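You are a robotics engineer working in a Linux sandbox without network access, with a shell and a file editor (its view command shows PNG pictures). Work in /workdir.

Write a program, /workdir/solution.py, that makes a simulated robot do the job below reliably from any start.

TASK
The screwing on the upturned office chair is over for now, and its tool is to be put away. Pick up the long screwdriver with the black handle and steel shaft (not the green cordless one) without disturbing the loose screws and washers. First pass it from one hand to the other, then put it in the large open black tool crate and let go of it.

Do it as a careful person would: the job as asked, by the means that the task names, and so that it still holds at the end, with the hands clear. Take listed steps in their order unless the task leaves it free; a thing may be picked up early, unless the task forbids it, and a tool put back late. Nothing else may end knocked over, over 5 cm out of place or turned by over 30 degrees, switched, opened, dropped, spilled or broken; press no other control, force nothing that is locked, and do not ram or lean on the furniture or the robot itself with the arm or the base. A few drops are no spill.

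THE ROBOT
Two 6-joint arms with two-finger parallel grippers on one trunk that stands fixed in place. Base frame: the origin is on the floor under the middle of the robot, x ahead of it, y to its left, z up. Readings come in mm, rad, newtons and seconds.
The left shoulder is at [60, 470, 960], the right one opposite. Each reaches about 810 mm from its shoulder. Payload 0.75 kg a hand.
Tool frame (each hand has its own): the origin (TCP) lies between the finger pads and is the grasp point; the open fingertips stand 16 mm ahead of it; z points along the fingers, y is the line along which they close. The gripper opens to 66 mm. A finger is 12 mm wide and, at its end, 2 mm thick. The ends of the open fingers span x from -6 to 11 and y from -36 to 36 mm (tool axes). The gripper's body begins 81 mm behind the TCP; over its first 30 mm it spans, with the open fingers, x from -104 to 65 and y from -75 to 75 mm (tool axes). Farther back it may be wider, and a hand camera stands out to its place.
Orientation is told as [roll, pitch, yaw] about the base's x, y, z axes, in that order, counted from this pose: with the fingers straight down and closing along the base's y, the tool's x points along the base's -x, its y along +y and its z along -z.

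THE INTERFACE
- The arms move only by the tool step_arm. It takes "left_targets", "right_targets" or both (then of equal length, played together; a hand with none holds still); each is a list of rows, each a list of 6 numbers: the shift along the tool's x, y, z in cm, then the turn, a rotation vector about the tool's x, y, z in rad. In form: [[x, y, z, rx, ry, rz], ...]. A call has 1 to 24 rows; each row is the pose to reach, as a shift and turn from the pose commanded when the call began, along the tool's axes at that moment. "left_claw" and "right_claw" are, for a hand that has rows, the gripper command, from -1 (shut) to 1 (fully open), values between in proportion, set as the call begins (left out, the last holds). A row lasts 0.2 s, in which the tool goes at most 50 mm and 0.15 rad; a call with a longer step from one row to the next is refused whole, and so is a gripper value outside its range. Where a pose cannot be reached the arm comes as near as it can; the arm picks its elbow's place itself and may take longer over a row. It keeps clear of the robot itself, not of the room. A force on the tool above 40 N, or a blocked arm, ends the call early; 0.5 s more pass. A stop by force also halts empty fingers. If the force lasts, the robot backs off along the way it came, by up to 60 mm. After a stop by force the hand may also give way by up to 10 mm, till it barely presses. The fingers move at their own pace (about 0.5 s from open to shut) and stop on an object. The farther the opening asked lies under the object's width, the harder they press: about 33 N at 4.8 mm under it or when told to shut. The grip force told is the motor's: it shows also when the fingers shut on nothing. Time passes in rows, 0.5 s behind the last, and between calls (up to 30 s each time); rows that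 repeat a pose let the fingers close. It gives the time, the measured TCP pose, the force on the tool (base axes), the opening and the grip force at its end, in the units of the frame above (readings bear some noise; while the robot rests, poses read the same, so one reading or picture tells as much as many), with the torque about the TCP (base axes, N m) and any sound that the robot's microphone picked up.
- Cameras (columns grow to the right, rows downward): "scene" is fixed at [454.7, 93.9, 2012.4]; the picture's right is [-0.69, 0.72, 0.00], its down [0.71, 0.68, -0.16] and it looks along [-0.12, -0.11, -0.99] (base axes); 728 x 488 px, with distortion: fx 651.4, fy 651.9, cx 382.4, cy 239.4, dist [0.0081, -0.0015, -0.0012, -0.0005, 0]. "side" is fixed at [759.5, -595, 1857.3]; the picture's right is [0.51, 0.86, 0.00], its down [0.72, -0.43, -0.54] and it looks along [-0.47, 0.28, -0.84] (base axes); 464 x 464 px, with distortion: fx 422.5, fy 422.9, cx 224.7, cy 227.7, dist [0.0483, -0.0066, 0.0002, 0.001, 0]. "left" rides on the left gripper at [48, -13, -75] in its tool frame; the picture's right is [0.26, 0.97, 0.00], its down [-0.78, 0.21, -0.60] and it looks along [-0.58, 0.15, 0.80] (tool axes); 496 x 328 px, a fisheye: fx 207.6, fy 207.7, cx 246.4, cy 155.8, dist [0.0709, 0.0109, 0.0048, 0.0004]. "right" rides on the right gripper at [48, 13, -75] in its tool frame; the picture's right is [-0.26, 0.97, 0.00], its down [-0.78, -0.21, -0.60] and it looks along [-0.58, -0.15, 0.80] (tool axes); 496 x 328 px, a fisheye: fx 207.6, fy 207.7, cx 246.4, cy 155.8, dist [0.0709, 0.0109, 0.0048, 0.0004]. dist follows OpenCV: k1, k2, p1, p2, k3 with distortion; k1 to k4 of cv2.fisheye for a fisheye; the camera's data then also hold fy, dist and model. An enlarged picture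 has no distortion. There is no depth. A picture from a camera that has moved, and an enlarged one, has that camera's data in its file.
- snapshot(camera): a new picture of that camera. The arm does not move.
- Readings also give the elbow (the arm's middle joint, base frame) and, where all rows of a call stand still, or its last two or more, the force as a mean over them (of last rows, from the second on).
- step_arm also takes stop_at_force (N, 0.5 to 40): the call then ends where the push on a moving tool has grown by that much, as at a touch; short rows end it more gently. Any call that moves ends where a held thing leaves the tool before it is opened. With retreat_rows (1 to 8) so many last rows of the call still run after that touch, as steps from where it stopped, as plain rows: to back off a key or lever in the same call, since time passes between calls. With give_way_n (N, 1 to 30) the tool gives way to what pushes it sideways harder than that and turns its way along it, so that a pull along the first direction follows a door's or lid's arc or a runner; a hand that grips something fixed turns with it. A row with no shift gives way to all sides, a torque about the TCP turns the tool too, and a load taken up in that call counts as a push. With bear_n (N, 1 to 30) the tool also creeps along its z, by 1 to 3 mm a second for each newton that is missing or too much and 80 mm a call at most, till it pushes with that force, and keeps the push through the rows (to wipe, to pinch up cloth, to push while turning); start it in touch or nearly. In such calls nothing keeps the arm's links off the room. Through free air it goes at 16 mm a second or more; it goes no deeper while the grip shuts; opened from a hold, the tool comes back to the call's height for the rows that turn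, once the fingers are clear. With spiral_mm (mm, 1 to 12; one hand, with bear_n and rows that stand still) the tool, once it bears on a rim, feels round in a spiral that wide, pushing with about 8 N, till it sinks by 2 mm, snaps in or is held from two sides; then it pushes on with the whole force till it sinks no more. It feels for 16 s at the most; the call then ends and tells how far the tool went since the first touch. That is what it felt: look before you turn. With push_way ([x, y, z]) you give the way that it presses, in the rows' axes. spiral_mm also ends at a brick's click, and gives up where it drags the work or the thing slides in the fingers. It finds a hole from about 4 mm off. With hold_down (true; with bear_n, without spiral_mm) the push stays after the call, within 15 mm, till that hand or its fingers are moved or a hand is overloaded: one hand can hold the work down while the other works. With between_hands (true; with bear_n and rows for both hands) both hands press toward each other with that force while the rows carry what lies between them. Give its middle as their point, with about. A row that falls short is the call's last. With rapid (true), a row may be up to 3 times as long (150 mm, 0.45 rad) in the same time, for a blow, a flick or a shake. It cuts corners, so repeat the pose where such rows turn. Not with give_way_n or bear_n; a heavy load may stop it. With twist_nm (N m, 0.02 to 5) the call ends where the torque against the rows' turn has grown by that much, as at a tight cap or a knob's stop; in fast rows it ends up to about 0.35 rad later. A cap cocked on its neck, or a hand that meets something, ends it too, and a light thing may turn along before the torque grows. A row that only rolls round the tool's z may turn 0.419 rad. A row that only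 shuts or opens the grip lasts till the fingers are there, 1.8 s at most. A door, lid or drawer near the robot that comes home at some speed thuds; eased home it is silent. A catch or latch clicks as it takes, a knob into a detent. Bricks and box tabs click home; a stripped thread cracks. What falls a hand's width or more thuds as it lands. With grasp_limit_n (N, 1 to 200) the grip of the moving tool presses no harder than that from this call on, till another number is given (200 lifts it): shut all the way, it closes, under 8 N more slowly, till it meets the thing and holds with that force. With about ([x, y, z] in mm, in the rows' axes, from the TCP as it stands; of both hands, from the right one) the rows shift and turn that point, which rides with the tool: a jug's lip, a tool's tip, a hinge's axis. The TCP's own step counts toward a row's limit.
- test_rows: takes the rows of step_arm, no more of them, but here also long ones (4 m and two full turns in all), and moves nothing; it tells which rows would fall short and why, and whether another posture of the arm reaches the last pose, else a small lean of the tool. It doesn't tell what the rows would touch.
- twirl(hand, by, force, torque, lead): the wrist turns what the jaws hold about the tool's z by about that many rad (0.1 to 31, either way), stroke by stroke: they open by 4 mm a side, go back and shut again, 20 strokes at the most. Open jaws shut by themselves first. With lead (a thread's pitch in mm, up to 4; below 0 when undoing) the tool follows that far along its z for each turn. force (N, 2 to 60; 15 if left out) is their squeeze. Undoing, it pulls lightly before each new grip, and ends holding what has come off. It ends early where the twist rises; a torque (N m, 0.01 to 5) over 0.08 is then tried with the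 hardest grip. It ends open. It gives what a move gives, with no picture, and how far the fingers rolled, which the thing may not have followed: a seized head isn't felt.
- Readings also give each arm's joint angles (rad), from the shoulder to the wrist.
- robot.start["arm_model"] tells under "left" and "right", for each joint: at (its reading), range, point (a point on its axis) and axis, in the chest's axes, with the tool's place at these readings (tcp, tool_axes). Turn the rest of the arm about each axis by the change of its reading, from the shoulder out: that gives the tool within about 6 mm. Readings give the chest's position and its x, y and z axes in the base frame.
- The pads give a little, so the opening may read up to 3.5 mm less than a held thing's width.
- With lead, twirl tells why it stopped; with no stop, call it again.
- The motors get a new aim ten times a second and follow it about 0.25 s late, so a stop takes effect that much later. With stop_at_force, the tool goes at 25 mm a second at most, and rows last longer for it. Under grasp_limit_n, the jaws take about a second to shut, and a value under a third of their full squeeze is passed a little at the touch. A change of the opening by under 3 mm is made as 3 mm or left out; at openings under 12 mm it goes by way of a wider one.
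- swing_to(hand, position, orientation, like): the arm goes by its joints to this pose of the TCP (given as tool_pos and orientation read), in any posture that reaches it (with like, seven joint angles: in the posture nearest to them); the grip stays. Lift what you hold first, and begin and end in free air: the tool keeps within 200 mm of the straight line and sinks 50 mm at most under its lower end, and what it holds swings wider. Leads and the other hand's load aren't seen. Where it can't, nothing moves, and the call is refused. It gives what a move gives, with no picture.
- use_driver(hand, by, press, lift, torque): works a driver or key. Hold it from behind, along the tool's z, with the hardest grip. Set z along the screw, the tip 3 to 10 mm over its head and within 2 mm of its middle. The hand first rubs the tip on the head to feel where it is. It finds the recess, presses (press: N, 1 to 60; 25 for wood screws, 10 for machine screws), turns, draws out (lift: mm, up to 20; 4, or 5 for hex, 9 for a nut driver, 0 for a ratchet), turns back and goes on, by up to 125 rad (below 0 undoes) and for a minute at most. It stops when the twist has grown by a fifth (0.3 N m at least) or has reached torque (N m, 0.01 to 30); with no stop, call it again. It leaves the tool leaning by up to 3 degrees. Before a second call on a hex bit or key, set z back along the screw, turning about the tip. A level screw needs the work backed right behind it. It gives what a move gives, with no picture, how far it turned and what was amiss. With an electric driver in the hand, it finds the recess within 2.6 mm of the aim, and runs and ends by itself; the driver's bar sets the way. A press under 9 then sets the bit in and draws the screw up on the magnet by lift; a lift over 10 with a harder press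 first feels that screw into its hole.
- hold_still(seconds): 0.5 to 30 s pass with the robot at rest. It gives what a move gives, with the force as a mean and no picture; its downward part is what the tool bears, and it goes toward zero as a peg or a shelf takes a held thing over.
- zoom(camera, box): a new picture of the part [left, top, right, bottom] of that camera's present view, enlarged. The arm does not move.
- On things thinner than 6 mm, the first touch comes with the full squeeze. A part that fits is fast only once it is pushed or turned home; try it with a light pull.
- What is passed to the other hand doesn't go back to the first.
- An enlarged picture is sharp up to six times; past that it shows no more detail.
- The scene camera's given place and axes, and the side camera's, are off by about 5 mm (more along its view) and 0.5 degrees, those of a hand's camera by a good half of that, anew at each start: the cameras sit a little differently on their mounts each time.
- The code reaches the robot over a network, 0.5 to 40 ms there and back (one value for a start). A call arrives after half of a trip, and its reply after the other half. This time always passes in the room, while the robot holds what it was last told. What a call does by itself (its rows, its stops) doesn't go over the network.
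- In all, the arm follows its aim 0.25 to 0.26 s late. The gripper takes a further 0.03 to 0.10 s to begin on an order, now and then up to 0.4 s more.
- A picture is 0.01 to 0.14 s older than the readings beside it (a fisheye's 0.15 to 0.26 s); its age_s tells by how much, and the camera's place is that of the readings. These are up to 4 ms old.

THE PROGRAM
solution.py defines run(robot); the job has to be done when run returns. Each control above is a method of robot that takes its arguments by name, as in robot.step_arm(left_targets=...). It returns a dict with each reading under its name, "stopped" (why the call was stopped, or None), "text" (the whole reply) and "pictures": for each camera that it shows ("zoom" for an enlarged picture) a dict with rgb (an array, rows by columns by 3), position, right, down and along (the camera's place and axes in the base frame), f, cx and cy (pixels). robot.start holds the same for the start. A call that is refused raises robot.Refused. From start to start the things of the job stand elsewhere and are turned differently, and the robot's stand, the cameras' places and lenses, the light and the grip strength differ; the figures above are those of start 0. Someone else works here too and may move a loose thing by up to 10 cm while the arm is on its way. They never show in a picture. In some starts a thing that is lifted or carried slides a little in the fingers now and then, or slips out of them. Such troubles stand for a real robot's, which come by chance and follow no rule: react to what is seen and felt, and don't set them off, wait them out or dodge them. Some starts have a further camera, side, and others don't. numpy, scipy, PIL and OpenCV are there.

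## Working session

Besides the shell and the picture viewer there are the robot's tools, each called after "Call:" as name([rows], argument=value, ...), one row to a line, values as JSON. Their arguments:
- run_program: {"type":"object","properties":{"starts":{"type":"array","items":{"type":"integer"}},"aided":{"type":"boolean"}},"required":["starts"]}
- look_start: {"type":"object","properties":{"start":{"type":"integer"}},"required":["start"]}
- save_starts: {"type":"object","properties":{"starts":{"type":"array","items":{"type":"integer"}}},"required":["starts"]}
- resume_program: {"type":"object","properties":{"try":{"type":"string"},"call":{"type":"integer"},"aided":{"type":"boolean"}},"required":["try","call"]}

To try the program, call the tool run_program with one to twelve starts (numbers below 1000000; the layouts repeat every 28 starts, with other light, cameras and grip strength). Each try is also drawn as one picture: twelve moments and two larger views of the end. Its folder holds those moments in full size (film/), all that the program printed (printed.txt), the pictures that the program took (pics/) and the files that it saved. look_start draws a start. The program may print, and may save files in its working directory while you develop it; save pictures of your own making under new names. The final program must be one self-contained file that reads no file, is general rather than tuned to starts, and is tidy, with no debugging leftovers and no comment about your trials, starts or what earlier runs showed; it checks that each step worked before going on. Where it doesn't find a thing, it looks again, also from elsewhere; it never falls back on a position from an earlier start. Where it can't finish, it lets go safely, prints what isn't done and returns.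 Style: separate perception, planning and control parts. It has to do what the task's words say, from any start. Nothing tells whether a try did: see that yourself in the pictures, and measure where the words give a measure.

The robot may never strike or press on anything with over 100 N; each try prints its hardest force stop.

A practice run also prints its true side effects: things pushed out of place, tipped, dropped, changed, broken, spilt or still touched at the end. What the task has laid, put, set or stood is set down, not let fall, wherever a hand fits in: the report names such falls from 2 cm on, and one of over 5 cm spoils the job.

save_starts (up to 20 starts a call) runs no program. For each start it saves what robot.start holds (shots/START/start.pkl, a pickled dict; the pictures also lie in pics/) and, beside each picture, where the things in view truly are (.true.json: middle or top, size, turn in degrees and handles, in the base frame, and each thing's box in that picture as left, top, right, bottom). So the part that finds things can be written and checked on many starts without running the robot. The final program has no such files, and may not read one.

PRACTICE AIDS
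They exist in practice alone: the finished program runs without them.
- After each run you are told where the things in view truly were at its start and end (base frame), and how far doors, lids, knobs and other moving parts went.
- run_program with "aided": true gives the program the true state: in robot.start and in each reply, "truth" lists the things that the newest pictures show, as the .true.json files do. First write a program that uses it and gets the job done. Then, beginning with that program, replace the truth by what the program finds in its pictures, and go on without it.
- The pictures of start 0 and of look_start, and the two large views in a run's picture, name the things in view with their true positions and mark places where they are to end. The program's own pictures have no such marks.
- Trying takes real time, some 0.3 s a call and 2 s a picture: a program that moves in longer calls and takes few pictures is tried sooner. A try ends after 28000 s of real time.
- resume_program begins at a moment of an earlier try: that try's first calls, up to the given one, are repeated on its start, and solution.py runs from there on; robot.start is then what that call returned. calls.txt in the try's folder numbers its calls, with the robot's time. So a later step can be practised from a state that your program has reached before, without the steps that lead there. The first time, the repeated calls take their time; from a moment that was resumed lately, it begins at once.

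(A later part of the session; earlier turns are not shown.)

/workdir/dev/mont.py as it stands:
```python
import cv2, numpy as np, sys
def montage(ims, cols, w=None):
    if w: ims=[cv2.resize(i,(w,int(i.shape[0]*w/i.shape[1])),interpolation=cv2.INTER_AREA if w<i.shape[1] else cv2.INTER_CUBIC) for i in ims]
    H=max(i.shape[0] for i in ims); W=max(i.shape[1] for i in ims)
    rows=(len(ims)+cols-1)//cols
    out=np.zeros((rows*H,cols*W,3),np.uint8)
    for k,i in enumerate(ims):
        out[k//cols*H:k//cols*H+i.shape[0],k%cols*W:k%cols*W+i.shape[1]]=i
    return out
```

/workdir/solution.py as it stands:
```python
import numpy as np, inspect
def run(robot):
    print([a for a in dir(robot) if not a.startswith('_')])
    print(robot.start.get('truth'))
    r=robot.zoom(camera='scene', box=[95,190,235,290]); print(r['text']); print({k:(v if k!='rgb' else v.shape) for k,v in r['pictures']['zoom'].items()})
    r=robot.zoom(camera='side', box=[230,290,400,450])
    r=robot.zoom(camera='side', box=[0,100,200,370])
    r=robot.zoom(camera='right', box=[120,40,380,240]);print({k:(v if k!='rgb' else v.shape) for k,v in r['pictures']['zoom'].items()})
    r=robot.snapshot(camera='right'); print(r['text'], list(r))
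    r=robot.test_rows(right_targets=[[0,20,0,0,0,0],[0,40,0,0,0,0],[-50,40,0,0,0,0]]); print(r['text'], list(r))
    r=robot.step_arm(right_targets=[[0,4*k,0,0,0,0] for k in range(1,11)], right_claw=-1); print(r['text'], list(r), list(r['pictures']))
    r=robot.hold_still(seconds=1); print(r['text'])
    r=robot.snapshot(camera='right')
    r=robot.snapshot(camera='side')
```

Call:
run_program(starts=[0], aided=true)

```text
start 0: the program ran to its end; ended at 4 s after 10 calls; force stops 0; side effects: none; picture: runs/003_start0/film.png
truly, at the start (base frame, mm): black screwdriver middle [593.0, -320.0, 838.0], turned -147.0 degrees; open tool crate middle [319.0, 208.0, 800.0], turned 92.0 degrees; castor middle [547.0, -4.0, 1269.0], turned -90.0 degrees; wheels of the front left castor middle [547.0, -6.0, 1282.0], turned to -0.0 degrees (shut 0.0, open 360.0)
truly, at the end (base frame, mm): black screwdriver middle [593.0, -320.0, 838.0], turned -147.0 degrees; open tool crate middle [319.0, 208.0, 800.0], turned 92.0 degrees; castor middle [496.0, -365.0, 1269.0], turned -90.0 degrees; wheels of the front right castor middle [496.0, -367.0, 1282.0], turned to -0.0 degrees (shut 0.0, open 360.0); scrap of clear wrapping film middle [516.0, -375.0, 830.0], its own corners [[496.0, -338.0, 825.0], [486.0, -407.0, 825.0], [535.0, -409.0, 825.0], [544.0, -351.0, 825.0]], 87% lying open; castor middle [547.0, -4.0, 1269.0], turned -90.0 degrees; wheels of the front left castor middle [547.0, -6.0, 1282.0], turned to -0.0 degrees (shut 0.0, open 360.0); cross-head screw middle [565.0, -415.0, 815.0], turned -90.0 degrees; cross-head screw middle [604.0, -181.0, 829.0], turned -62.0 degrees; washer middle [619.0, -199.0, 826.0], turned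 -90.0 degrees; cross-head screw middle [615.0, -187.0, 829.0], turned -78.0 degrees; long cross-head screw middle [606.0, -158.0, 829.0], turned -37.0 degrees; tilt tension knob middle [690.0, -197.0, 911.0], turned to 360.0 degrees (shut 0.0, open 1080.0)
truly, parts that move: wheels of the front left castor turns from 0 (shut) to 360 (open) degrees: -0 at the start, -0 to -0 on the way, -0 at the end; wheels of the front right castor turns from 0 (shut) to 360 (open) degrees: -0 at the start, -0 to -0 on the way, -0 at the end; tilt tension knob turns from 0 (shut) to 1080 (open) degrees: 360 at the start, 360 to 360 on the way, 360 at the end
, 3)}
{'position': array([ 260.1, -731.6, 1151. ]), 'right': array([0.2562, 0.9665, 0.0185]), 'down': array([ 0.7883, -0.2199,  0.5746]), 'along': array([ 0.5594, -0.1326, -0.8182]), 'f': 323.7, 'cx': 239.3, 'cy': 281.6, 'age_s': 0.234, 'rgb': (496, 496, 3)}
taken ['stopped', 'text', 'taken', 'truth', 'pictures']
right hand would fall short: row 3 (row 3: the arm is stretched; short by 251.0 mm and 0.0 rad; no clear posture reaches the last pose from here) ['stopped', 'text', 'right hand would fall short', 'truth', 'pictures']
time_s: 2.6
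left_tool_pos: [271.2, 102.0, 1079.5]
left_orientation: [0.01, 0.008, -0.002]
left_wrist_force: [-0.6, 1.0, -0.5]
left_moment: [-0.06, -0.1, 0.03]
left_width: 65.9
left_grasp_force: 0.0
left_joint angles: [1.049, 0.243, 0.0, 1.187, 0.003, 1.724, 1.047]
left_elbow: [124.9, 356.9, 1236.9]
right_tool_pos: [303.1, -344.0, 1084.1]
right_orientation: [0.005, 0.021, -0.002]
right_wrist_force: [-9.1, -5.6, -6.5]
right_moment: [-0.22, 0.17, 0.04]
right_width: 0.0
right_grasp_force: 25.6
right_joint angles: [0.468, -0.269, 0.0, 1.777, 0.016, 1.651, 0.469]
right_elbow: [39.8, -479.9, 1265.0]
right joints allow a turn about the tool's z of: [2.443, -3.491]
chest position: [0.0, -0.0, 960.0]
chest axes: [[1.0, 0.0, 0.0], [0.0, 1.0, 0.0], [0.0, 0.0, 1.0]] ['stopped', 'text', 'time_s', 'left_tool_pos', 'left_orientation', 'left_wrist_force', 'left_moment', 'left_width', 'left_grasp_force', 'left_joint angles', 'left_elbow', 'right_tool_pos', 'right_orientation', 'right_wrist_force', 'right_moment', 'right_width', 'right_grasp_force', 'right_joint angles', 'right_elbow', "right joints allow a turn about the tool's z of", 'chest position', 'chest axes', 'truth', 'pictures'] []
time_s: 4.2
left_tool_pos: [271.3, 102.1, 1079.5]
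left_orientation: [0.01, 0.008, -0.002]
left_wrist_force: [-0.8, 0.7, -0.5]
left_mean force: [-0.91, 0.92, -1.07]
left_moment: [-0.04, -0.12, -0.02]
left_width: 65.9
left_grasp_force: 0.0
left_joint angles: [1.049, 0.243, 0.0, 1.187, 0.003, 1.726, 1.047]
left_elbow: [124.9, 356.9, 1236.9]
right_tool_pos: [303.1, -342.3, 1084.2]
right_orientation: [0.007, 0.021, 0.0]
right_wrist_force: [-8.7, -5.5, -5.2]
right_mean force: [-8.99, -6.08, -6.09]
right_moment: [-0.18, 0.17, 0.04]
right_width: 0.0
right_grasp_force: 25.9
right_joint angles: [0.473, -0.267, 0.0, 1.775, 0.016, 1.649, 0.473]
right_elbow: [41.0, -480.2, 1265.0]
chest position: [0.0, -0.0, 960.0]
chest axes: [[1.0, 0.0, 0.0], [0.0, 1.0, 0.0], [0.0, 0.0, 1.0]]
```

```bash
cd /workdir; ls -R runs/003_start0; head -c 2500 runs/003_start0/printed.txt; cat runs/003_start0/calls.txt; python3 - <<'E'
import sys,glob; sys.path.insert(0,'dev')
from mont import *
f=sorted(glob.glob('runs/003_start0/pics/*.png'))
f=[x for x in f if '000_' not in x]
print([(x,cv2.imread(x).shape) for x in f])
cv2.imwrite('dev/v.png',montage([cv2.imread(x) for x in f],3))
E
```

```text
runs/003_start0:
calls.txt
film
film.png
pics
printed.txt
solution.py

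runs/003_start0/film:
00_0s.png
01_0s.png
02_0s.png
03_0s.png
04_0s.png
05_0s.png
06_4s.png
07_4s.png
08_4s.png
09_4s.png
10_4s.png
11_4s.png

runs/003_start0/pics:
000_left.json
000_left.png
000_right.json
000_right.png
000_scene.json
000_scene.png
000_side.json
000_side.png
001_zoom.json
001_zoom.png
002_zoom.json
002_zoom.png
003_zoom.json
003_zoom.png
004_zoom.json
004_zoom.png
005_right.json
005_right.png
009_right.json
009_right.png
010_side.json
010_side.png
['Refused', 'start']
[{'name': 'black screwdriver', 'centre': [593.0, -320.0, 838.0], 'size': [36.0, 32.0, 222.0], 'yaw': -147.0, 'tilt': 88, 'foot_top_z': [818.0, 858.0], 'handles': [[558.0, -267.0, 840.0]]}, {'name': 'open tool crate', 'centre': [319.0, 208.0, 800.0], 'size': [420.0, 220.0, 100.0], 'yaw': 92.0, 'tilt': 0, 'foot_top_z': [750.0, 850.0]}, {'name': 'castor', 'centre': [547.0, -4.0, 1269.0], 'size': [50.0, 18.0, 73.0], 'yaw': -90.0, 'tilt': 0, 'foot_top_z': [1232.0, 1305.0]}, {'name': 'wheels of the front left castor', 'centre': [547.0, -6.0, 1282.0], 'moves': 'turns', 'axis': [1.0, 0.0, 0.0], 'pivot': [547.0, -6.0, 1282.0], 'now': -0.0, 'shut_open': [0.0, 360.0]}]
4.86 times; it has an f, cx and cy of its own
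{'position': array([ 454.7,   93.9, 2012.4]), 'right': array([-0.6919,  0.722 ,  0.    ]), 'down': array([ 0.7128,  0.683 , -0.1597]), 'along': array([-0.1153, -0.1105, -0.9872]), 'f': 3164.6, 'cx': 1418.5, 'cy': 239.1, 'age_s': 0.025, 'rgb': (485, 728, 3)}
{'position': array([ 260.1, -731.6, 1151. ]), 'right': array([0.2562, 0.9665, 0.0185]), 'down': array([ 0.7883, -0.2199,  0.5746]), 'along': array([ 0.5594, -0.1326, -0.8182]), 'f': 323.7, 'cx': 239.3, 'cy': 281.6, 'age_s': 0.234, 'rgb': (496, 496, 3)}
taken ['stopped', 'text', 'taken', 'truth', 'pictures']
right hand would fall short: row 3 (row 3: the arm is stretched; short by 251.0 mm and 0.0 rad; no clear posture reaches the last pose from here) ['stopped', 'text', 'right hand would fall short', 'truth', 'pictures']
time_s: 2.6
left_tool_pos: [271.2, 102.0, 1079.5]
left_orientation: [0.01, 0.008, -0.002]
left_wrist_force: [-0.6, 1.0, -0.5]
left_moment: [-0.06, -0.1, 0.03]
left_width: 65.9
left_grasp_force: 0.0
left_joint angles: [1.049, 0.243, 0.0, 1.187, 0.003, 1.724, 1.047]
left_elbow: [124.9, 356.9, 1236.9]
right_tool_pos: [303.1, -344.0, 1084.1]
right_orientation: [0.005, 0.021, -0.002]
right_wrist_force: [-9.1, -5.6, -6.5]
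right_moment: [-0.22, 0.17, 0.04]
right_width: 0.0
right_grasp_force: 25.6
right_joint angles: [0.468, -0.269, 0.0, 1.777, 0.016, 1.651, 0.469]
right_elbow: [39.8, -479.9, 1265.0]
right joints allow a turn about the tool's z of: [2.443, -3.491]
chest position: [0.0, -0.0, 960.0]
chest axes: [[1.0, 0.0, 0.0], [0.0, 1.0, 0.0], [0.0, 0.0, 1.0]] ['stopped', 'text', 'time_s', 'left_tool_pos', 'left_orientation', 'left_wrist_force', 'left_moment', 'left_width', 'left_grasp_force', 'left_joint angles', 'left_elbow', 'right_tool_pos', 'right_orientation', 'right_1 0.0 s zoom
2 0.1 s zoom
3 0.1 s zoom
4 0.1 s zoom
5 0.1 s snapshot
6 0.1 s test_rows
7 2.6 s step_arm
8 4.2 s hold_still
9 4.2 s snapshot
10 4.2 s snapshot
[('runs/003_start0/pics/001_zoom.png', (485, 728, 3)), ('runs/003_start0/pics/002_zoom.png', (464, 464, 3)), ('runs/003_start0/pics/003_zoom.png', (464, 464, 3)), ('runs/003_start0/pics/004_zoom.png', (496, 496, 3)), ('runs/003_start0/pics/005_right.png', (328, 496, 3)), ('runs/003_start0/pics/009_right.png', (328, 496, 3)), ('runs/003_start0/pics/010_side.png', (464, 464, 3))]
```

View /workdir/dev/v.png

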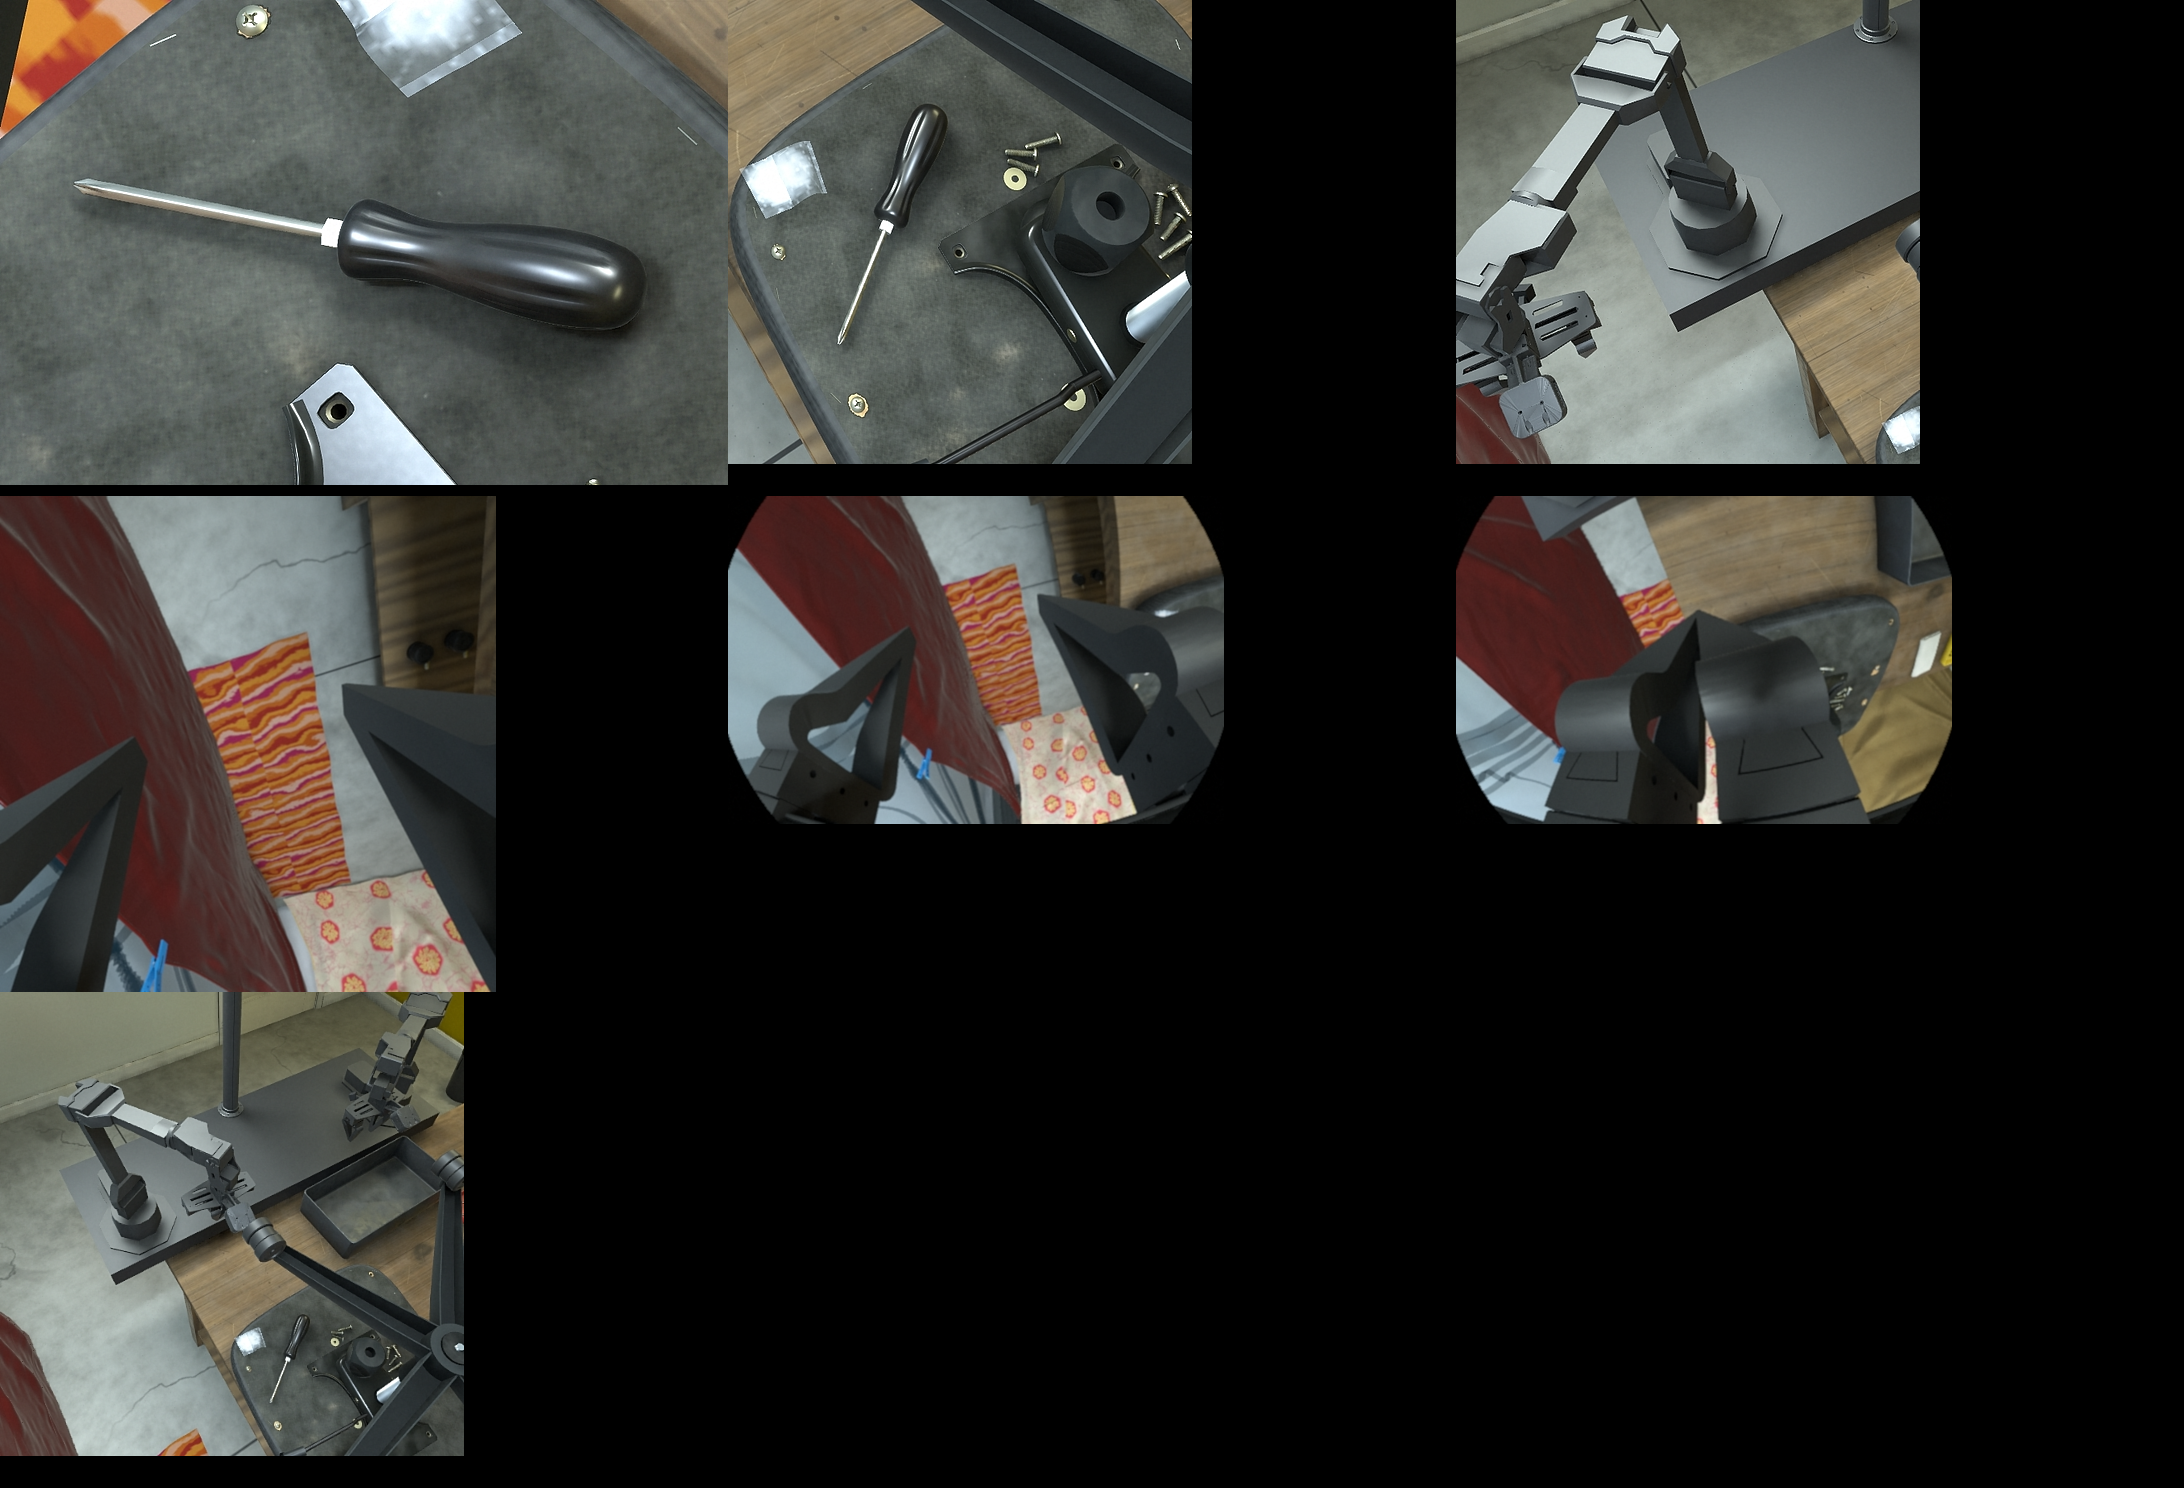

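View /workdir/runs/003_start0/film.png

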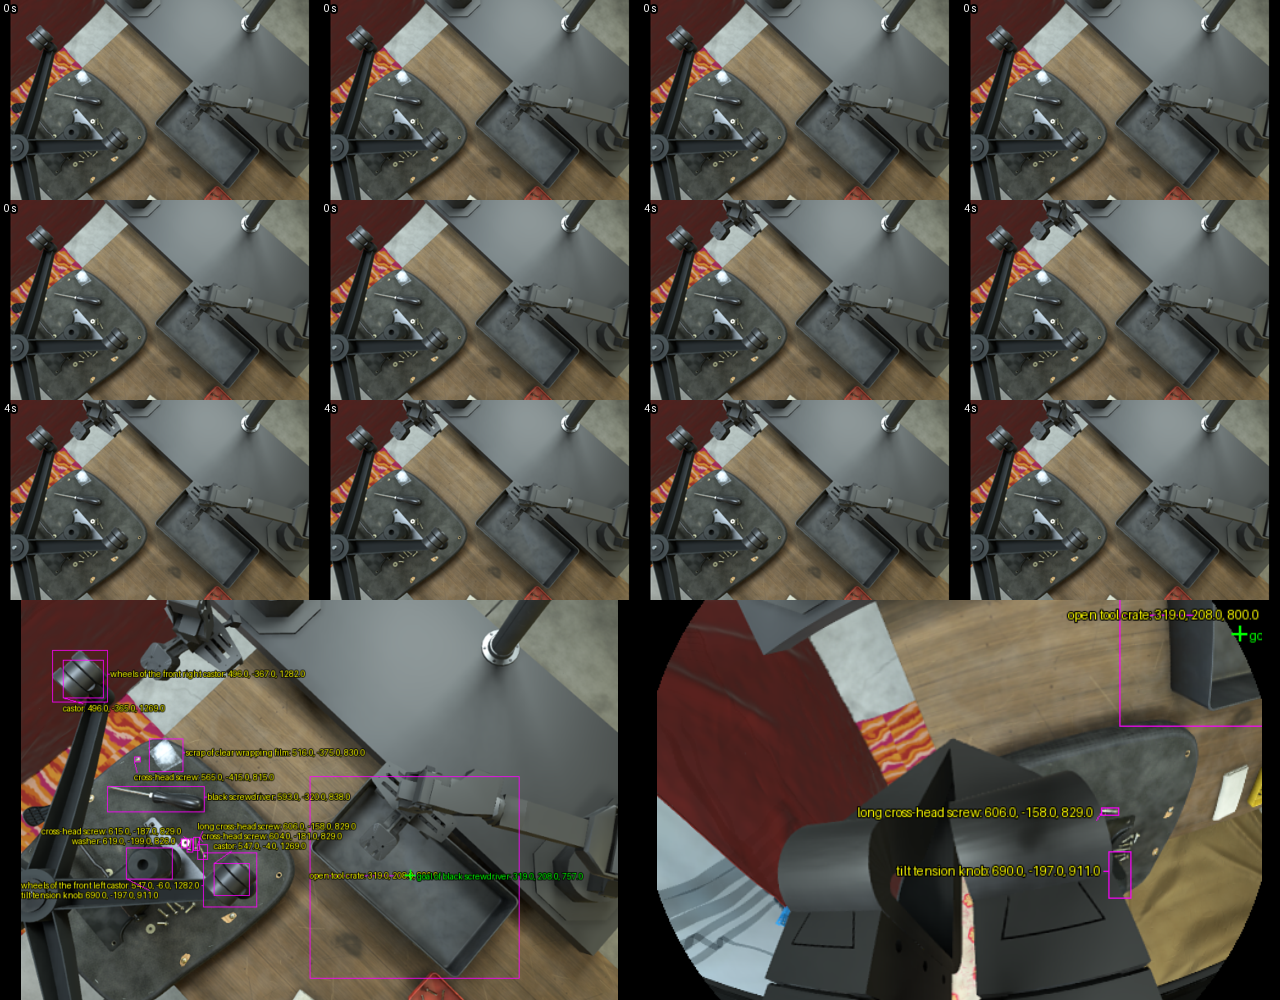

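```bash
cd /workdir; cat > dev/util.py <<'E'
import json, cv2, numpy as np, pickle, glob, os, sys
sys.path.insert(0,'/workdir/dev'); sys.path.insert(0,'/workdir')
from mont import montage
def load_pic(path):
    d=json.load(open(path[:-4]+'.json'))
    d={k:(np.array(v) if isinstance(v,list) else v) for k,v in d.items()}
    d['rgb']=cv2.imread(path)[:,:,::-1].copy()
    return d
def proj(p,X):
    X=np.asarray(X,float); c=(X-p['position'])@np.array([p['right'],p['down'],p['along']]).T
    x,y,z=c[...,0],c[...,1],c[...,2]
    m=p.get('model')
    if m=='fisheye':
        r=np.hypot(x,y)+1e-9; t=np.arctan2(r,z); k=p['dist']; td=t*(1+k[0]*t**2+k[1]*t**4+k[2]*t**6+k[3]*t**8)
        u,v=x/r*td,y/r*td
    else:
        u,v=x/z,y/z
        if m=='radial':
            k=p['dist']; r2=u*u+v*v; g=1+k[0]*r2+k[1]*r2*r2+k[4]*r2**3
            u,v=u*g+2*k[2]*u*v+k[3]*(r2+2*u*u), v*g+k[2]*(r2+2*v*v)+2*k[3]*u*v
    return np.stack([p['f']*u+p['cx'],p.get('fy',p['f'])*v+p['cy']],-1)
def ortho(p,origin,ax,ay,w,h,res):
    xs=(np.arange(int(w/res))+.5)*res; ys=(np.arange(int(h/res))+.5)*res
    X=np.asarray(origin,float)+xs[None,:,None]*np.asarray(ax,float)+ys[:,None,None]*np.asarray(ay,float)
    uv=proj(p,X).astype(np.float32)
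    return cv2.remap(p['rgb'][:,:,::-1],uv[...,0],uv[...,1],cv2.INTER_CUBIC)
def truth(s):
    return {t['name']:t for t in json.load(open(f'/workdir/shots/{s}/pics/000_scene.true.json'))['things']}
E
python3 - <<'E'
import sys; sys.path.insert(0,'dev')
from util import *
u=np.array([np.cos(np.radians(-57)),np.sin(np.radians(-57)),-0.035]); u/=np.linalg.norm(u)
c=np.array([593,-320,838.])
ims=[]
for n in ['001','002']:
    p=load_pic(f'runs/003_start0/pics/{n}_zoom.png')
    v=np.cross(u,p['position']-c); v/=np.linalg.norm(v)
    im=ortho(p,c-130*u-35*v,u,v,260,70,1/6)
    im=np.clip((im/255.)**0.7*255,0,255).astype(np.uint8)
    for k in range(0,260,10):
        cv2.line(im,(k*6,0),(k*6,15),(0,255,255)); cv2.putText(im,str(k),(k*6,28),0,.4,(0,255,255))
    for k in range(0,70,5):
        cv2.line(im,(0,k*6),(15,k*6),(0,255,255)); cv2.putText(im,str(k),(18,k*6+4),0,.4,(0,255,255))
    ims.append(im)
cv2.imwrite('dev/v.png',montage(ims,1))
# seat top-down
ims=[]
for s in [15,20,18,2]:
    p=load_pic(f'shots/{s}/pics/000_scene.png'); t=truth(s)['black screwdriver']['centre']
    hub=np.array([770+t[0]-593,-203+t[1]+320,825])
    im=ortho(p,hub+[350,350,0],[0,-1,0],[-1,0,0],700,700,1)
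    im=np.clip((im/255.)**0.7*255,0,255).astype(np.uint8)
    for k in range(0,700,50):
        for j in range(0,700,50): cv2.circle(im,(k,j),1,(0,255,255),-1)
        cv2.putText(im,str(350-k),(k,12),0,.4,(0,255,255)); cv2.putText(im,str(350-k),(0,k+4),0,.4,(0,255,255))
    ims.append(im)
cv2.imwrite('dev/v2.png',montage(ims,2))
E
```

```text
(no output)
```

View /workdir/dev/v.png

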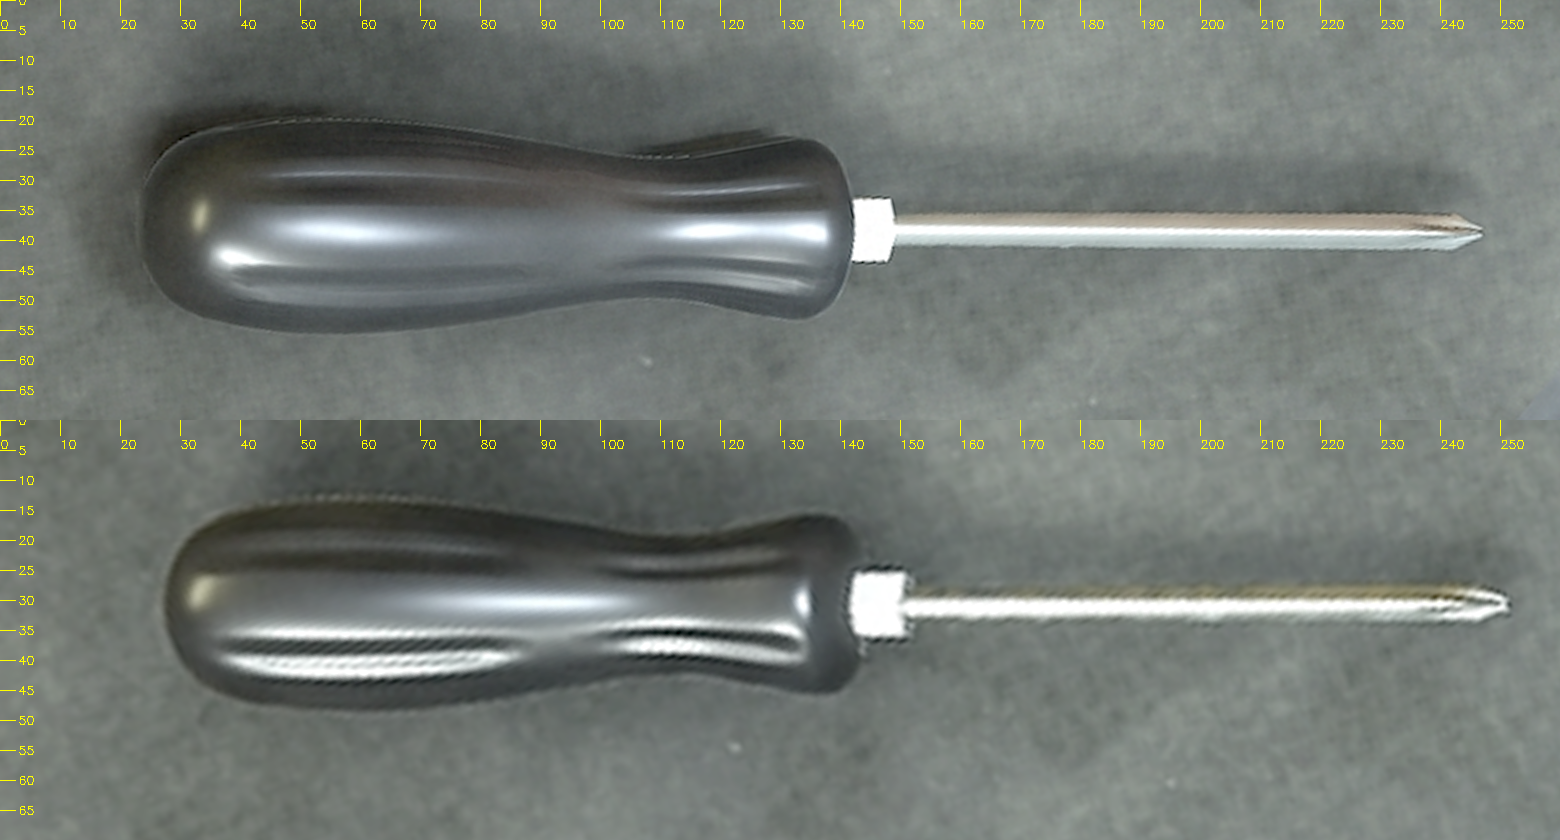

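View /workdir/dev/v2.png

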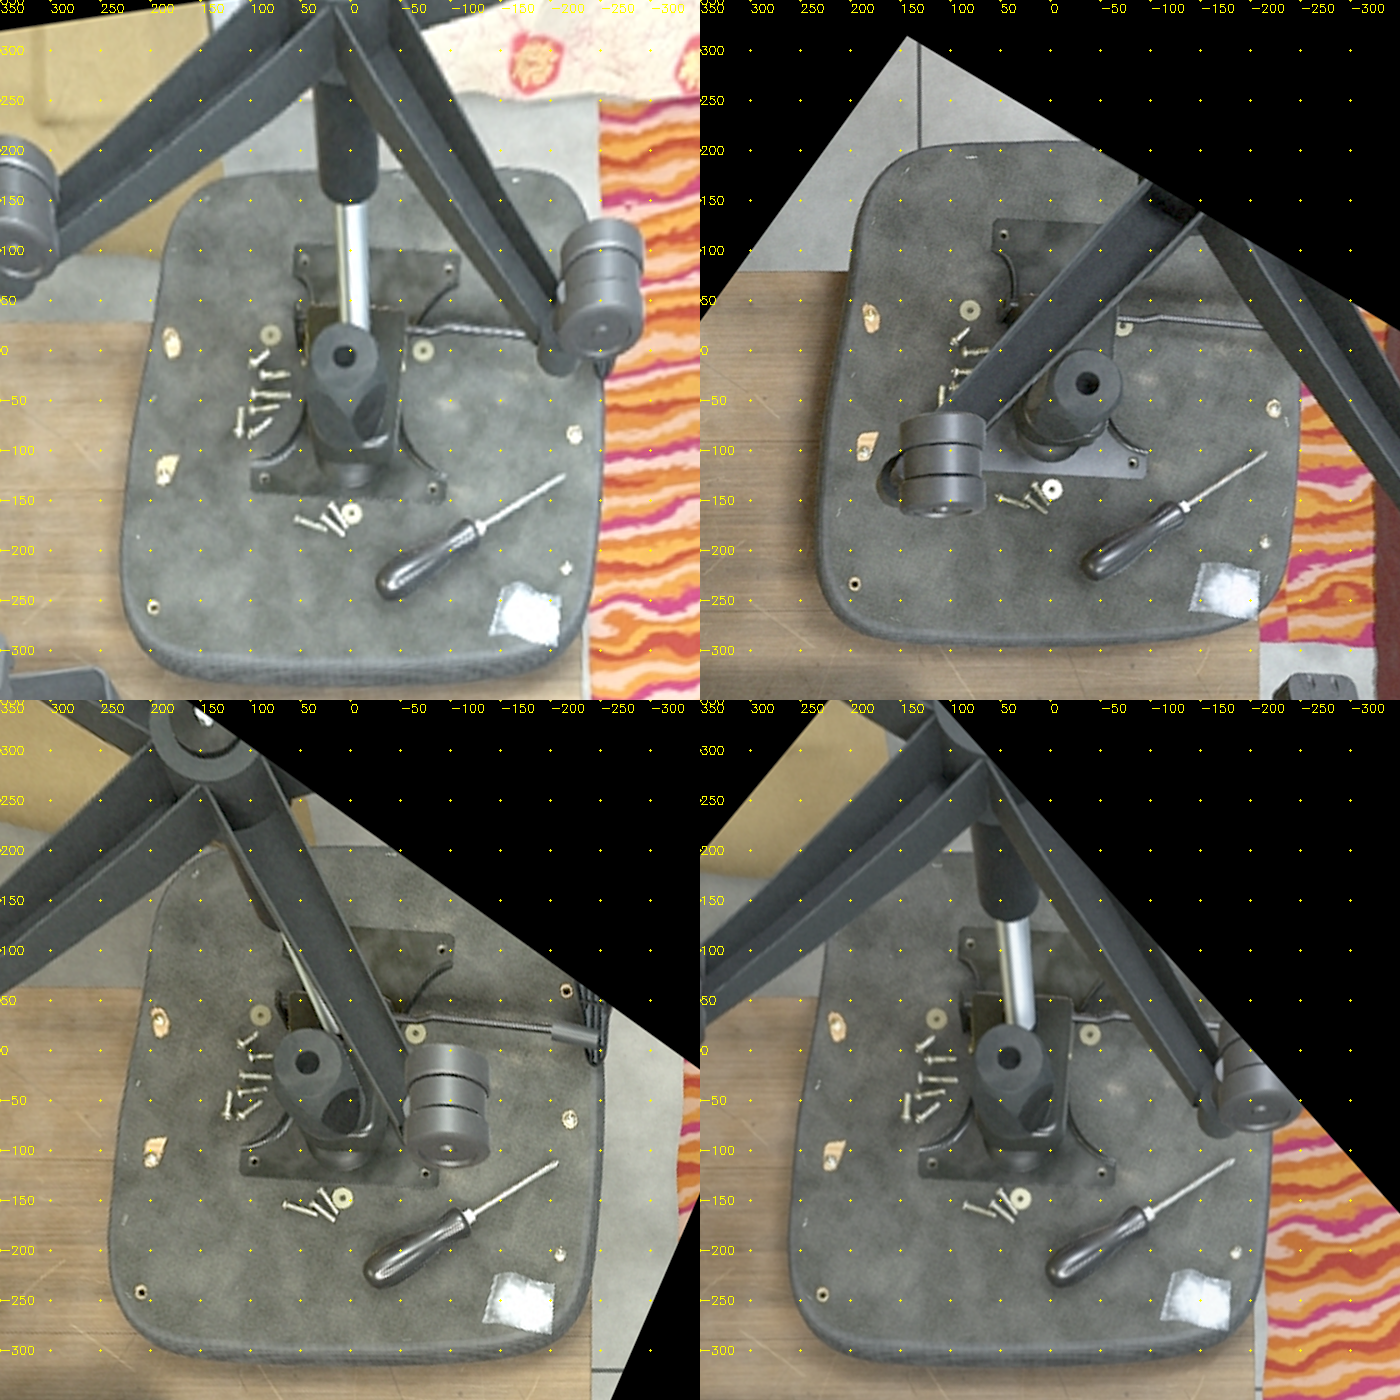

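```bash
cd /workdir; mkdir -p src; cat > src/exp_base.py <<'E'
import json, numpy as np
from scipy.spatial.transform import Rotation as Rot
DOWN=np.diag([-1.,1,-1])
def unit(v): v=np.asarray(v,float); return v/np.linalg.norm(v)
def rot(v): return Rot.from_rotvec(v).as_matrix()
def frame(R,p):
    T=np.eye(4); T[:3,:3]=R; T[:3,3]=p; return T
def shifted(T,d=(0,0,0),own=(0,0,0)):
    return frame(T[:3,:3],T[:3,3]+np.asarray(d,float)+T[:3,:3]@np.asarray(own,float))
def rpy(r,p,y,pos): return frame(Rot.from_euler('xyz',[r,p,y],degrees=True).as_matrix()@DOWN,pos)
class Log:
    def __init__(s,robot):
        s.r=robot; s.n=0; s.f=open('log.jsonl','w'); s.state=dict(robot.start); s.write('start',{},robot.start)
    def write(s,name,kw,r):
        d={k:v for k,v in r.items() if k not in('pictures','arm_model')}
        s.f.write(json.dumps(dict(n=s.n,call=name,tag=getattr(s,'tag',''),kw={k:v for k,v in kw.items() if 'targets' not in k},r=d),default=lambda o:np.asarray(o).tolist())+'\n'); s.f.flush()
    def __call__(s,name,**kw):
        s.n+=1; r=getattr(s.r,name)(**kw); s.write(name,kw,r)
        if 'left_tool_pos' in r: s.state=r
        s.last=r
        return r
    def pose(s,h):
        return frame(Rot.from_euler('xyz',s.state[h+'_orientation']).as_matrix()@DOWN,s.state[h+'_tool_pos'])
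    def move(s,h,T,step=30,turn=.09,tag='',**kw):
        for _ in range(4):
            A=s.pose(h); d=A[:3,:3].T@(T[:3,3]-A[:3,3]); w=Rot.from_matrix(A[:3,:3].T@T[:3,:3]).as_rotvec()
            n=int(np.ceil(1.5*max(np.linalg.norm(d)/step,np.linalg.norm(w)/turn)))+1
            part=min(1,23/n); n=min(n,23)
            t=np.arange(1,n+1)/n; t=part*t*t*(3-2*t); t=np.append(t,t[-1])
            r=s('step_arm',**{h+'_targets':np.hstack([t[:,None]*d/10,t[:,None]*w]).tolist()},**kw)
            if part==1 or r['stopped']: break
        A=s.pose(h)
        print(s.n,tag,h,'err',np.round(A[:3,3]-T[:3,3],1),np.round(np.degrees(Rot.from_matrix(A[:3,:3]@T[:3,:3].T).as_rotvec()),1),'F',r[h+'_wrist_force'],'w',r[h+'_width'],r[h+'_grasp_force'],r['stopped'] or '')
        return r
    def grip(s,h,width,**kw):
        r=s('step_arm',**{h+'_targets':[[0]*6]*3,h+'_claw':width/33-1},**kw); print(s.n,'grip',h,r[h+'_width'],r[h+'_grasp_force'],r[h+'_wrist_force'],r['stopped'] or ''); return r
    def pic(s,cam,tag=''):
        s.tag=tag; r=s('snapshot',camera=cam); s.tag=''; return r
    def zoom_at(s,cam,X,half,tag=''):
        p=s.r.start['pictures'].get(cam)
        if p is None: return
        c=np.array([p['right'],p['down'],p['along']])@(np.asarray(X)-p['position']); u=p['f']*c[0]/c[2]+p['cx']; v=p['f']*c[1]/c[2]+p['cy']; k=half*p['f']/c[2]
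        H,W=p['rgb'].shape[:2]
        box=[max(0,int(u-k)),max(0,int(v-k)),min(W,int(u+k)),min(H,int(v+k))]
        if box[2]-box[0]<20 or box[3]-box[1]<20: return
        s.tag=tag; r=s('zoom',camera=cam,box=box); s.tag=''; return r
def thing(r,name): return next((t for t in r['truth'] if t['name']==name),None)
def driver(r):
    t=thing(r,'black screwdriver'); c=np.array(t['centre']); u=unit(c-np.array(t['handles'][0])); return c-111*u,u
def rel(L,h,tag=''):
    b,u=driver(L.last); T=L.pose(h); bl=T[:3,:3].T@(b-T[:3,3]); ul=T[:3,:3].T@u; s=-bl[0]/ul[0]
    print('   REL',tag,h,'s=%.1f y=%.1f z=%.1f'%(s,*(bl+s*ul)[1:]),'dir',np.round(np.degrees(ul[1:]),1),'world',np.round(b+111*u))
E
cat > src/exp1.py <<'E'
SR,SL=33,86
def run(robot):
    L=Log(robot); b,u=driver(robot.start); cr=thing(robot.start,'open tool crate')
    L.move('left',rpy(0,0,-10,[290,420,1050]),tag='park')
    z0=L.pose('right')[2,3]
    L.move('right',rpy(0,0,0,[300,-430,z0]),tag='in')
    L.move('right',rpy(0,0,-30,[300,-430,940]),tag='ready')
    L.pic('scene','parked'); L.pic('side','parked'); L.zoom_at('scene',b+111*u,200,'sd')
    g=b+SR*u
    for roll in range(0,40,2):
        x=-u; z=unit(np.array([0,0,-1])+u*u[2]); z=rot(x*np.radians(roll))@z
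        if z[0]<0 and roll: z=rot(x*np.radians(-2*roll))@z
        if np.linalg.norm(g-200*z-[60,-470,960])<590: break
    G=frame(np.array([x,np.cross(z,x),z]).T,g-z*(3+roll*.35)); print('roll',roll)
    H=shifted(G,own=(0,0,-80))
    L.move('right',shifted(H,(-120,-40,10)),tag='pre'); L.pic('right','pre')
    L.move('right',H,tag='hover'); L.move('right',H); L.pic('right','hover'); L.pic('side','hover'); L.pic('scene','hover')
    L.move('right',shifted(G,own=(0,0,-42)),step=10); L.move('right',shifted(G,own=(0,0,-42))); L.pic('right','near')
    L.grip('right',66-roll*.7)
    L.move('right',G,step=5,stop_at_force=10,tag='down'); L.pic('right','around'); rel(L,'right')
    L.grip('right',0); L.pic('right','shut'); rel(L,'right')
    L.move('right',H,step=10); L.pic('right','lifted'); rel(L,'right')
    L.move('right',shifted(H,(-150,0,30)))
    P=np.array([330,-20,1000.])
    L.move('right',rpy(20,0,-20,[330,-200,1000]))
    R=rpy(65,0,0,P); L.move('right',R,tag='offer'); L.move('right',R); L.pic('right','offer'); rel(L,'right')
    L.zoom_at('scene',P+[60,0,0],200,'offer'); L.zoom_at('side',P+[60,0,0],200,'offer')
    L.pic('scene'); b,u=driver(L.last)
    x=-u; z=rot(np.radians([-65,0,0]))@[0,0,-1]; z=unit(z-x*(x@z)); G=frame(np.array([x,np.cross(z,x),z]).T,b+SL*u)
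    L.move('left',shifted(G,own=(0,0,-110)),tag='face'); L.pic('left','face'); L.pic('right','face')
    L.move('left',shifted(G,own=(0,0,-50))); L.move('left',shifted(G,own=(0,0,-50))); L.pic('left','near'); L.pic('right','near')
    L.move('left',G,step=8,stop_at_force=10); L.pic('left','around'); rel(L,'left');  L.pic('right','around')
    L.zoom_at('scene',P+[60,0,0],200,'around'); L.zoom_at('side',P+[60,0,0],200,'around')
    L.grip('left',0); L.pic('left','both'); rel(L,'left'); rel(L,'right')
    L.grip('right',66); L.pic('left','taken'); rel(L,'left')
    L.move('right',shifted(L.pose('right'),own=(0,0,-70)),step=12); L.pic('left','away'); L.pic('right','away'); rel(L,'left')
    L.move('right',rpy(10,0,0,[290,-330,1030]))
    c=np.array(cr['centre']); yaw=(cr['yaw']%180)-180
    T=rpy(0,0,yaw,[c[0],c[1],930]); T=shifted(T,own=(25,0,0))
    L.move('left',T,tag='over'); L.move('left',T); L.pic('left','over'); rel(L,'left'); L.pic('scene','over')
    L.move('left',shifted(T,(0,0,-130)),step=15); L.pic('left','low'); rel(L,'left')
    for k in range(10):
        r=L.move('left',shifted(L.pose('left'),(0,0,-6)),step=3,stop_at_force=6); L.pic('left','down'); print('    z',L.pose('left')[2,3]); rel(L,'left')
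        if r['stopped']: break
    L.grip('left',50); L.pic('left','open'); rel(L,'left')
    L.move('left',T,step=15); L.grip('left',66); L.pic('left','up')
    L.move('left',rpy(0,0,-10,[290,420,1050]),tag='park'); L.pic('scene','end'); L.zoom_at('scene',c,250,'end')
E
cat src/exp_base.py src/exp1.py > solution.py
```

```text
(no output)
```

Call:
run_program(starts=[0], aided=true)

```text
start 0: the program ran to its end; ended at 100 s after 81 calls; force stops 0; side effects: none; picture: runs/004_start0/film.png
truly, at the start (base frame, mm): black screwdriver middle [593.0, -320.0, 838.0], turned -147.0 degrees; open tool crate middle [319.0, 208.0, 800.0], turned 92.0 degrees; castor middle [547.0, -4.0, 1269.0], turned -90.0 degrees; wheels of the front left castor middle [547.0, -6.0, 1282.0], turned to -0.0 degrees (shut 0.0, open 360.0)
truly, at the end (base frame, mm): black screwdriver middle [319.0, 202.0, 769.0], turned 8.0 degrees; open tool crate middle [311.0, 208.0, 800.0], turned 93.0 degrees; scrap of clear wrapping film middle [516.0, -375.0, 830.0], its own corners [[496.0, -338.0, 825.0], [486.0, -407.0, 825.0], [535.0, -409.0, 825.0], [544.0, -351.0, 825.0]], 87% lying open; castor middle [496.0, -365.0, 1268.0], turned -90.0 degrees; wheels of the front right castor middle [496.0, -367.0, 1282.0], turned to -0.0 degrees (shut 0.0, open 360.0); cross-head screw middle [463.0, 450.0, 758.0], turned -82.0 degrees; cross-head screw middle [474.0, 424.0, 758.0], turned 174.0 degrees; cross-head screw middle [468.0, 474.0, 758.0], turned -126.0 degrees; red screw tray middle [480.0, 460.0, 762.0], turned -90.0 degrees; cross-head screw middle [492.0, 468.0, 758.0], turned 140.0 degrees; cross-head screw middle [565.0, -415.0, 815.0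], turned -90.0 degrees; cross-head screw middle [501.0, 427.0, 758.0], turned -54.0 degrees; cross-head screw middle [604.0, -181.0, 829.0], turned -62.0 degrees; washer middle [619.0, -199.0, 826.0], turned -90.0 degrees; screw-in key middle [590.0, 532.0, 791.0], slid to -0.0 (shut 0.0, open 3.0); cross-head screw middle [615.0, -187.0, 829.0], turned -78.0 degrees
truly, parts that move: wheels of the front left castor turns from 0 (shut) to 360 (open) degrees: -0 at the start, -0 to -0 on the way, 0 at the end; wheels of the front right castor turns from 0 (shut) to 360 (open) degrees: -0 at the start, -0 to -0 on the way, -0 at the end; front right plate thread slides from 0 (shut) to 0 (open) mm: -0 at the start, -0 to -0 on the way, -0 at the end; tilt tension knob turns from 0 (shut) to 1080 (open) degrees: 360 at the start, 360 to 360 on the way, 360 at the end; tilt housing turns from 0 (shut) to 14 (open) degrees: -0 at the start, -0 to -0 on the way, -0 at the end; front left plate thread slides from 0 (shut) to 0 (open) mm: -0 at the start, -0 to -0 on the way, -0 at the end; left front armrest thread slides from 0 (shut) to 0 (open) mm: -0 at the start, -0 to -0 on the way, -0 at the end; driver bit turns from 0 (shut) to 360 (open) degrees: 0 at the start, 0 to 0 on the way, 0 at the end
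.8 [-9.1, 8.8, 1.1] 
   REL  left s=85.7 y=-0.8 z=-1.1 dir [-1.   0.6] world [401.  -5. 995.]
   REL  right s=40.2 y=-1.0 z=9.5 dir [0.4 3.5] world [401.  -5. 995.]
46 grip right 65.4 0.1 [-1.2, -1.3, 1.8] 
   REL  left s=85.9 y=-0.5 z=-1.2 dir [-1.   0.6] world [401.  -5. 995.]
48  right err [  1.4   3.4 -11.3] [-0.6  1.   0.2] F [11.1, 10.8, -3.5] w 65.4 0.1 
   REL  left s=86.0 y=-0.6 z=-1.5 dir [-0.2  0.9] world [401.  -5. 995.]
51  right err [ 0.7 -1.8  3.2] [ 1.  -0.3  0. ] F [12.4, 3.7, 2.0] w 65.4 0.1 
53 over left err [-0.6  0.6  3. ] [-0.2 -0.  -0. ] F [13.2, -11.8, 0.2] w 21.8 32.6 
54  left err [-0.3  0.1  2.1] [-0.2 -0.5 -0.4] F [12.7, -9.4, 0.7] w 21.8 32.9 
   REL  left s=83.9 y=-1.6 z=0.1 dir [0.2 0.2] world [317. 206. 932.]
57  left err [ 3.6 -3.2  8.6] [-1.  -1.5 -0.1] F [3.5, -1.8, 5.4] w 21.8 33.0 
   REL  left s=84.2 y=-1.9 z=-0.4 dir [0.7 1. ] world [321. 203. 809.]
59  left err [ 0.  -0.1  0.7] [-0.   0.1  0.1] F [2.5, -1.7, 5.9] w 21.8 32.1 
    z 803.3
   REL  left s=84.3 y=-2.0 z=0.3 dir [0.7 1. ] world [321. 203. 803.]
61  left err [-0.6  0.1 -0.8] [0. 0. 0.] F [2.5, -1.4, 5.5] w 21.6 32.7 
    z 796.5
   REL  left s=84.2 y=-1.9 z=-0.1 dir [-0.2  0.1] world [320. 203. 797.]
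63  left err [0.3 0.1 0.2] [ 0.1  0.  -0. ] F [1.3, -1.0, 6.0] w 21.6 33.2 
    z 790.7
   REL  left s=84.1 y=-1.7 z=-0.3 dir [0.7 0.9] world [321. 203. 791.]
65  left err [ 0.3 -0.3  0.3] [-0.1 -0.   0. ] F [3.5, -1.7, 5.7] w 21.6 32.9 
    z 785.0
   REL  left s=84.4 y=-1.9 z=-0.0 dir [0.7 1. ] world [321. 203. 785.]
67  left err [-0.3  0.1 -0.6] [ 0.  -0.1  0. ] F [3.4, -3.7, 5.3] w 21.6 32.9 
    z 778.4
   REL  left s=84.3 y=-1.6 z=-0.2 dir [0.7 0.2] world [321. 203. 779.]
69  left err [-0.4  0.2  0.2] [-0.   0.1 -0. ] F [3.0, -2.7, 5.7] w 21.6 33.2 
    z 772.6
   REL  left s=84.1 y=-1.3 z=-0.0 dir [0.7 0.2] world [321. 203. 773.]
71  left err [ 0.8 -0.7  3.4] [-0.1 -0.2  0. ] F [1.2, 0.0, -0.5] w 21.4 33.6 stopped in row 5 (left hand): the force on the tool changed by as much as was asked; the commanded pose now lies on the row's line, as far along as the tool got
    z 770.0
   REL  left s=83.8 y=-2.1 z=-0.5 dir [0.6 2. ] world [321. 202. 770.]
73 grip left 50.2 0.0 [2.1, -1.7, 0.8] 
   REL  left s=83.3 y=-5.6 z=0.0 dir [1.5 3.9] world [319. 202. 769.]
75  left err [ -2.9   2.8 -10.9] [1.3 1.  0.1] F [-0.1, 0.9, -9.5] w 50.4 0.0 
76 grip left 65.9 0.1 [2.5, -2.3, 2.4] 
79 park left err [ 0.3 -0.5  0.5] [-0.3  0.2 -0.1] F [-0.7, -1.7, -8.9] w 65.9 0.1
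```

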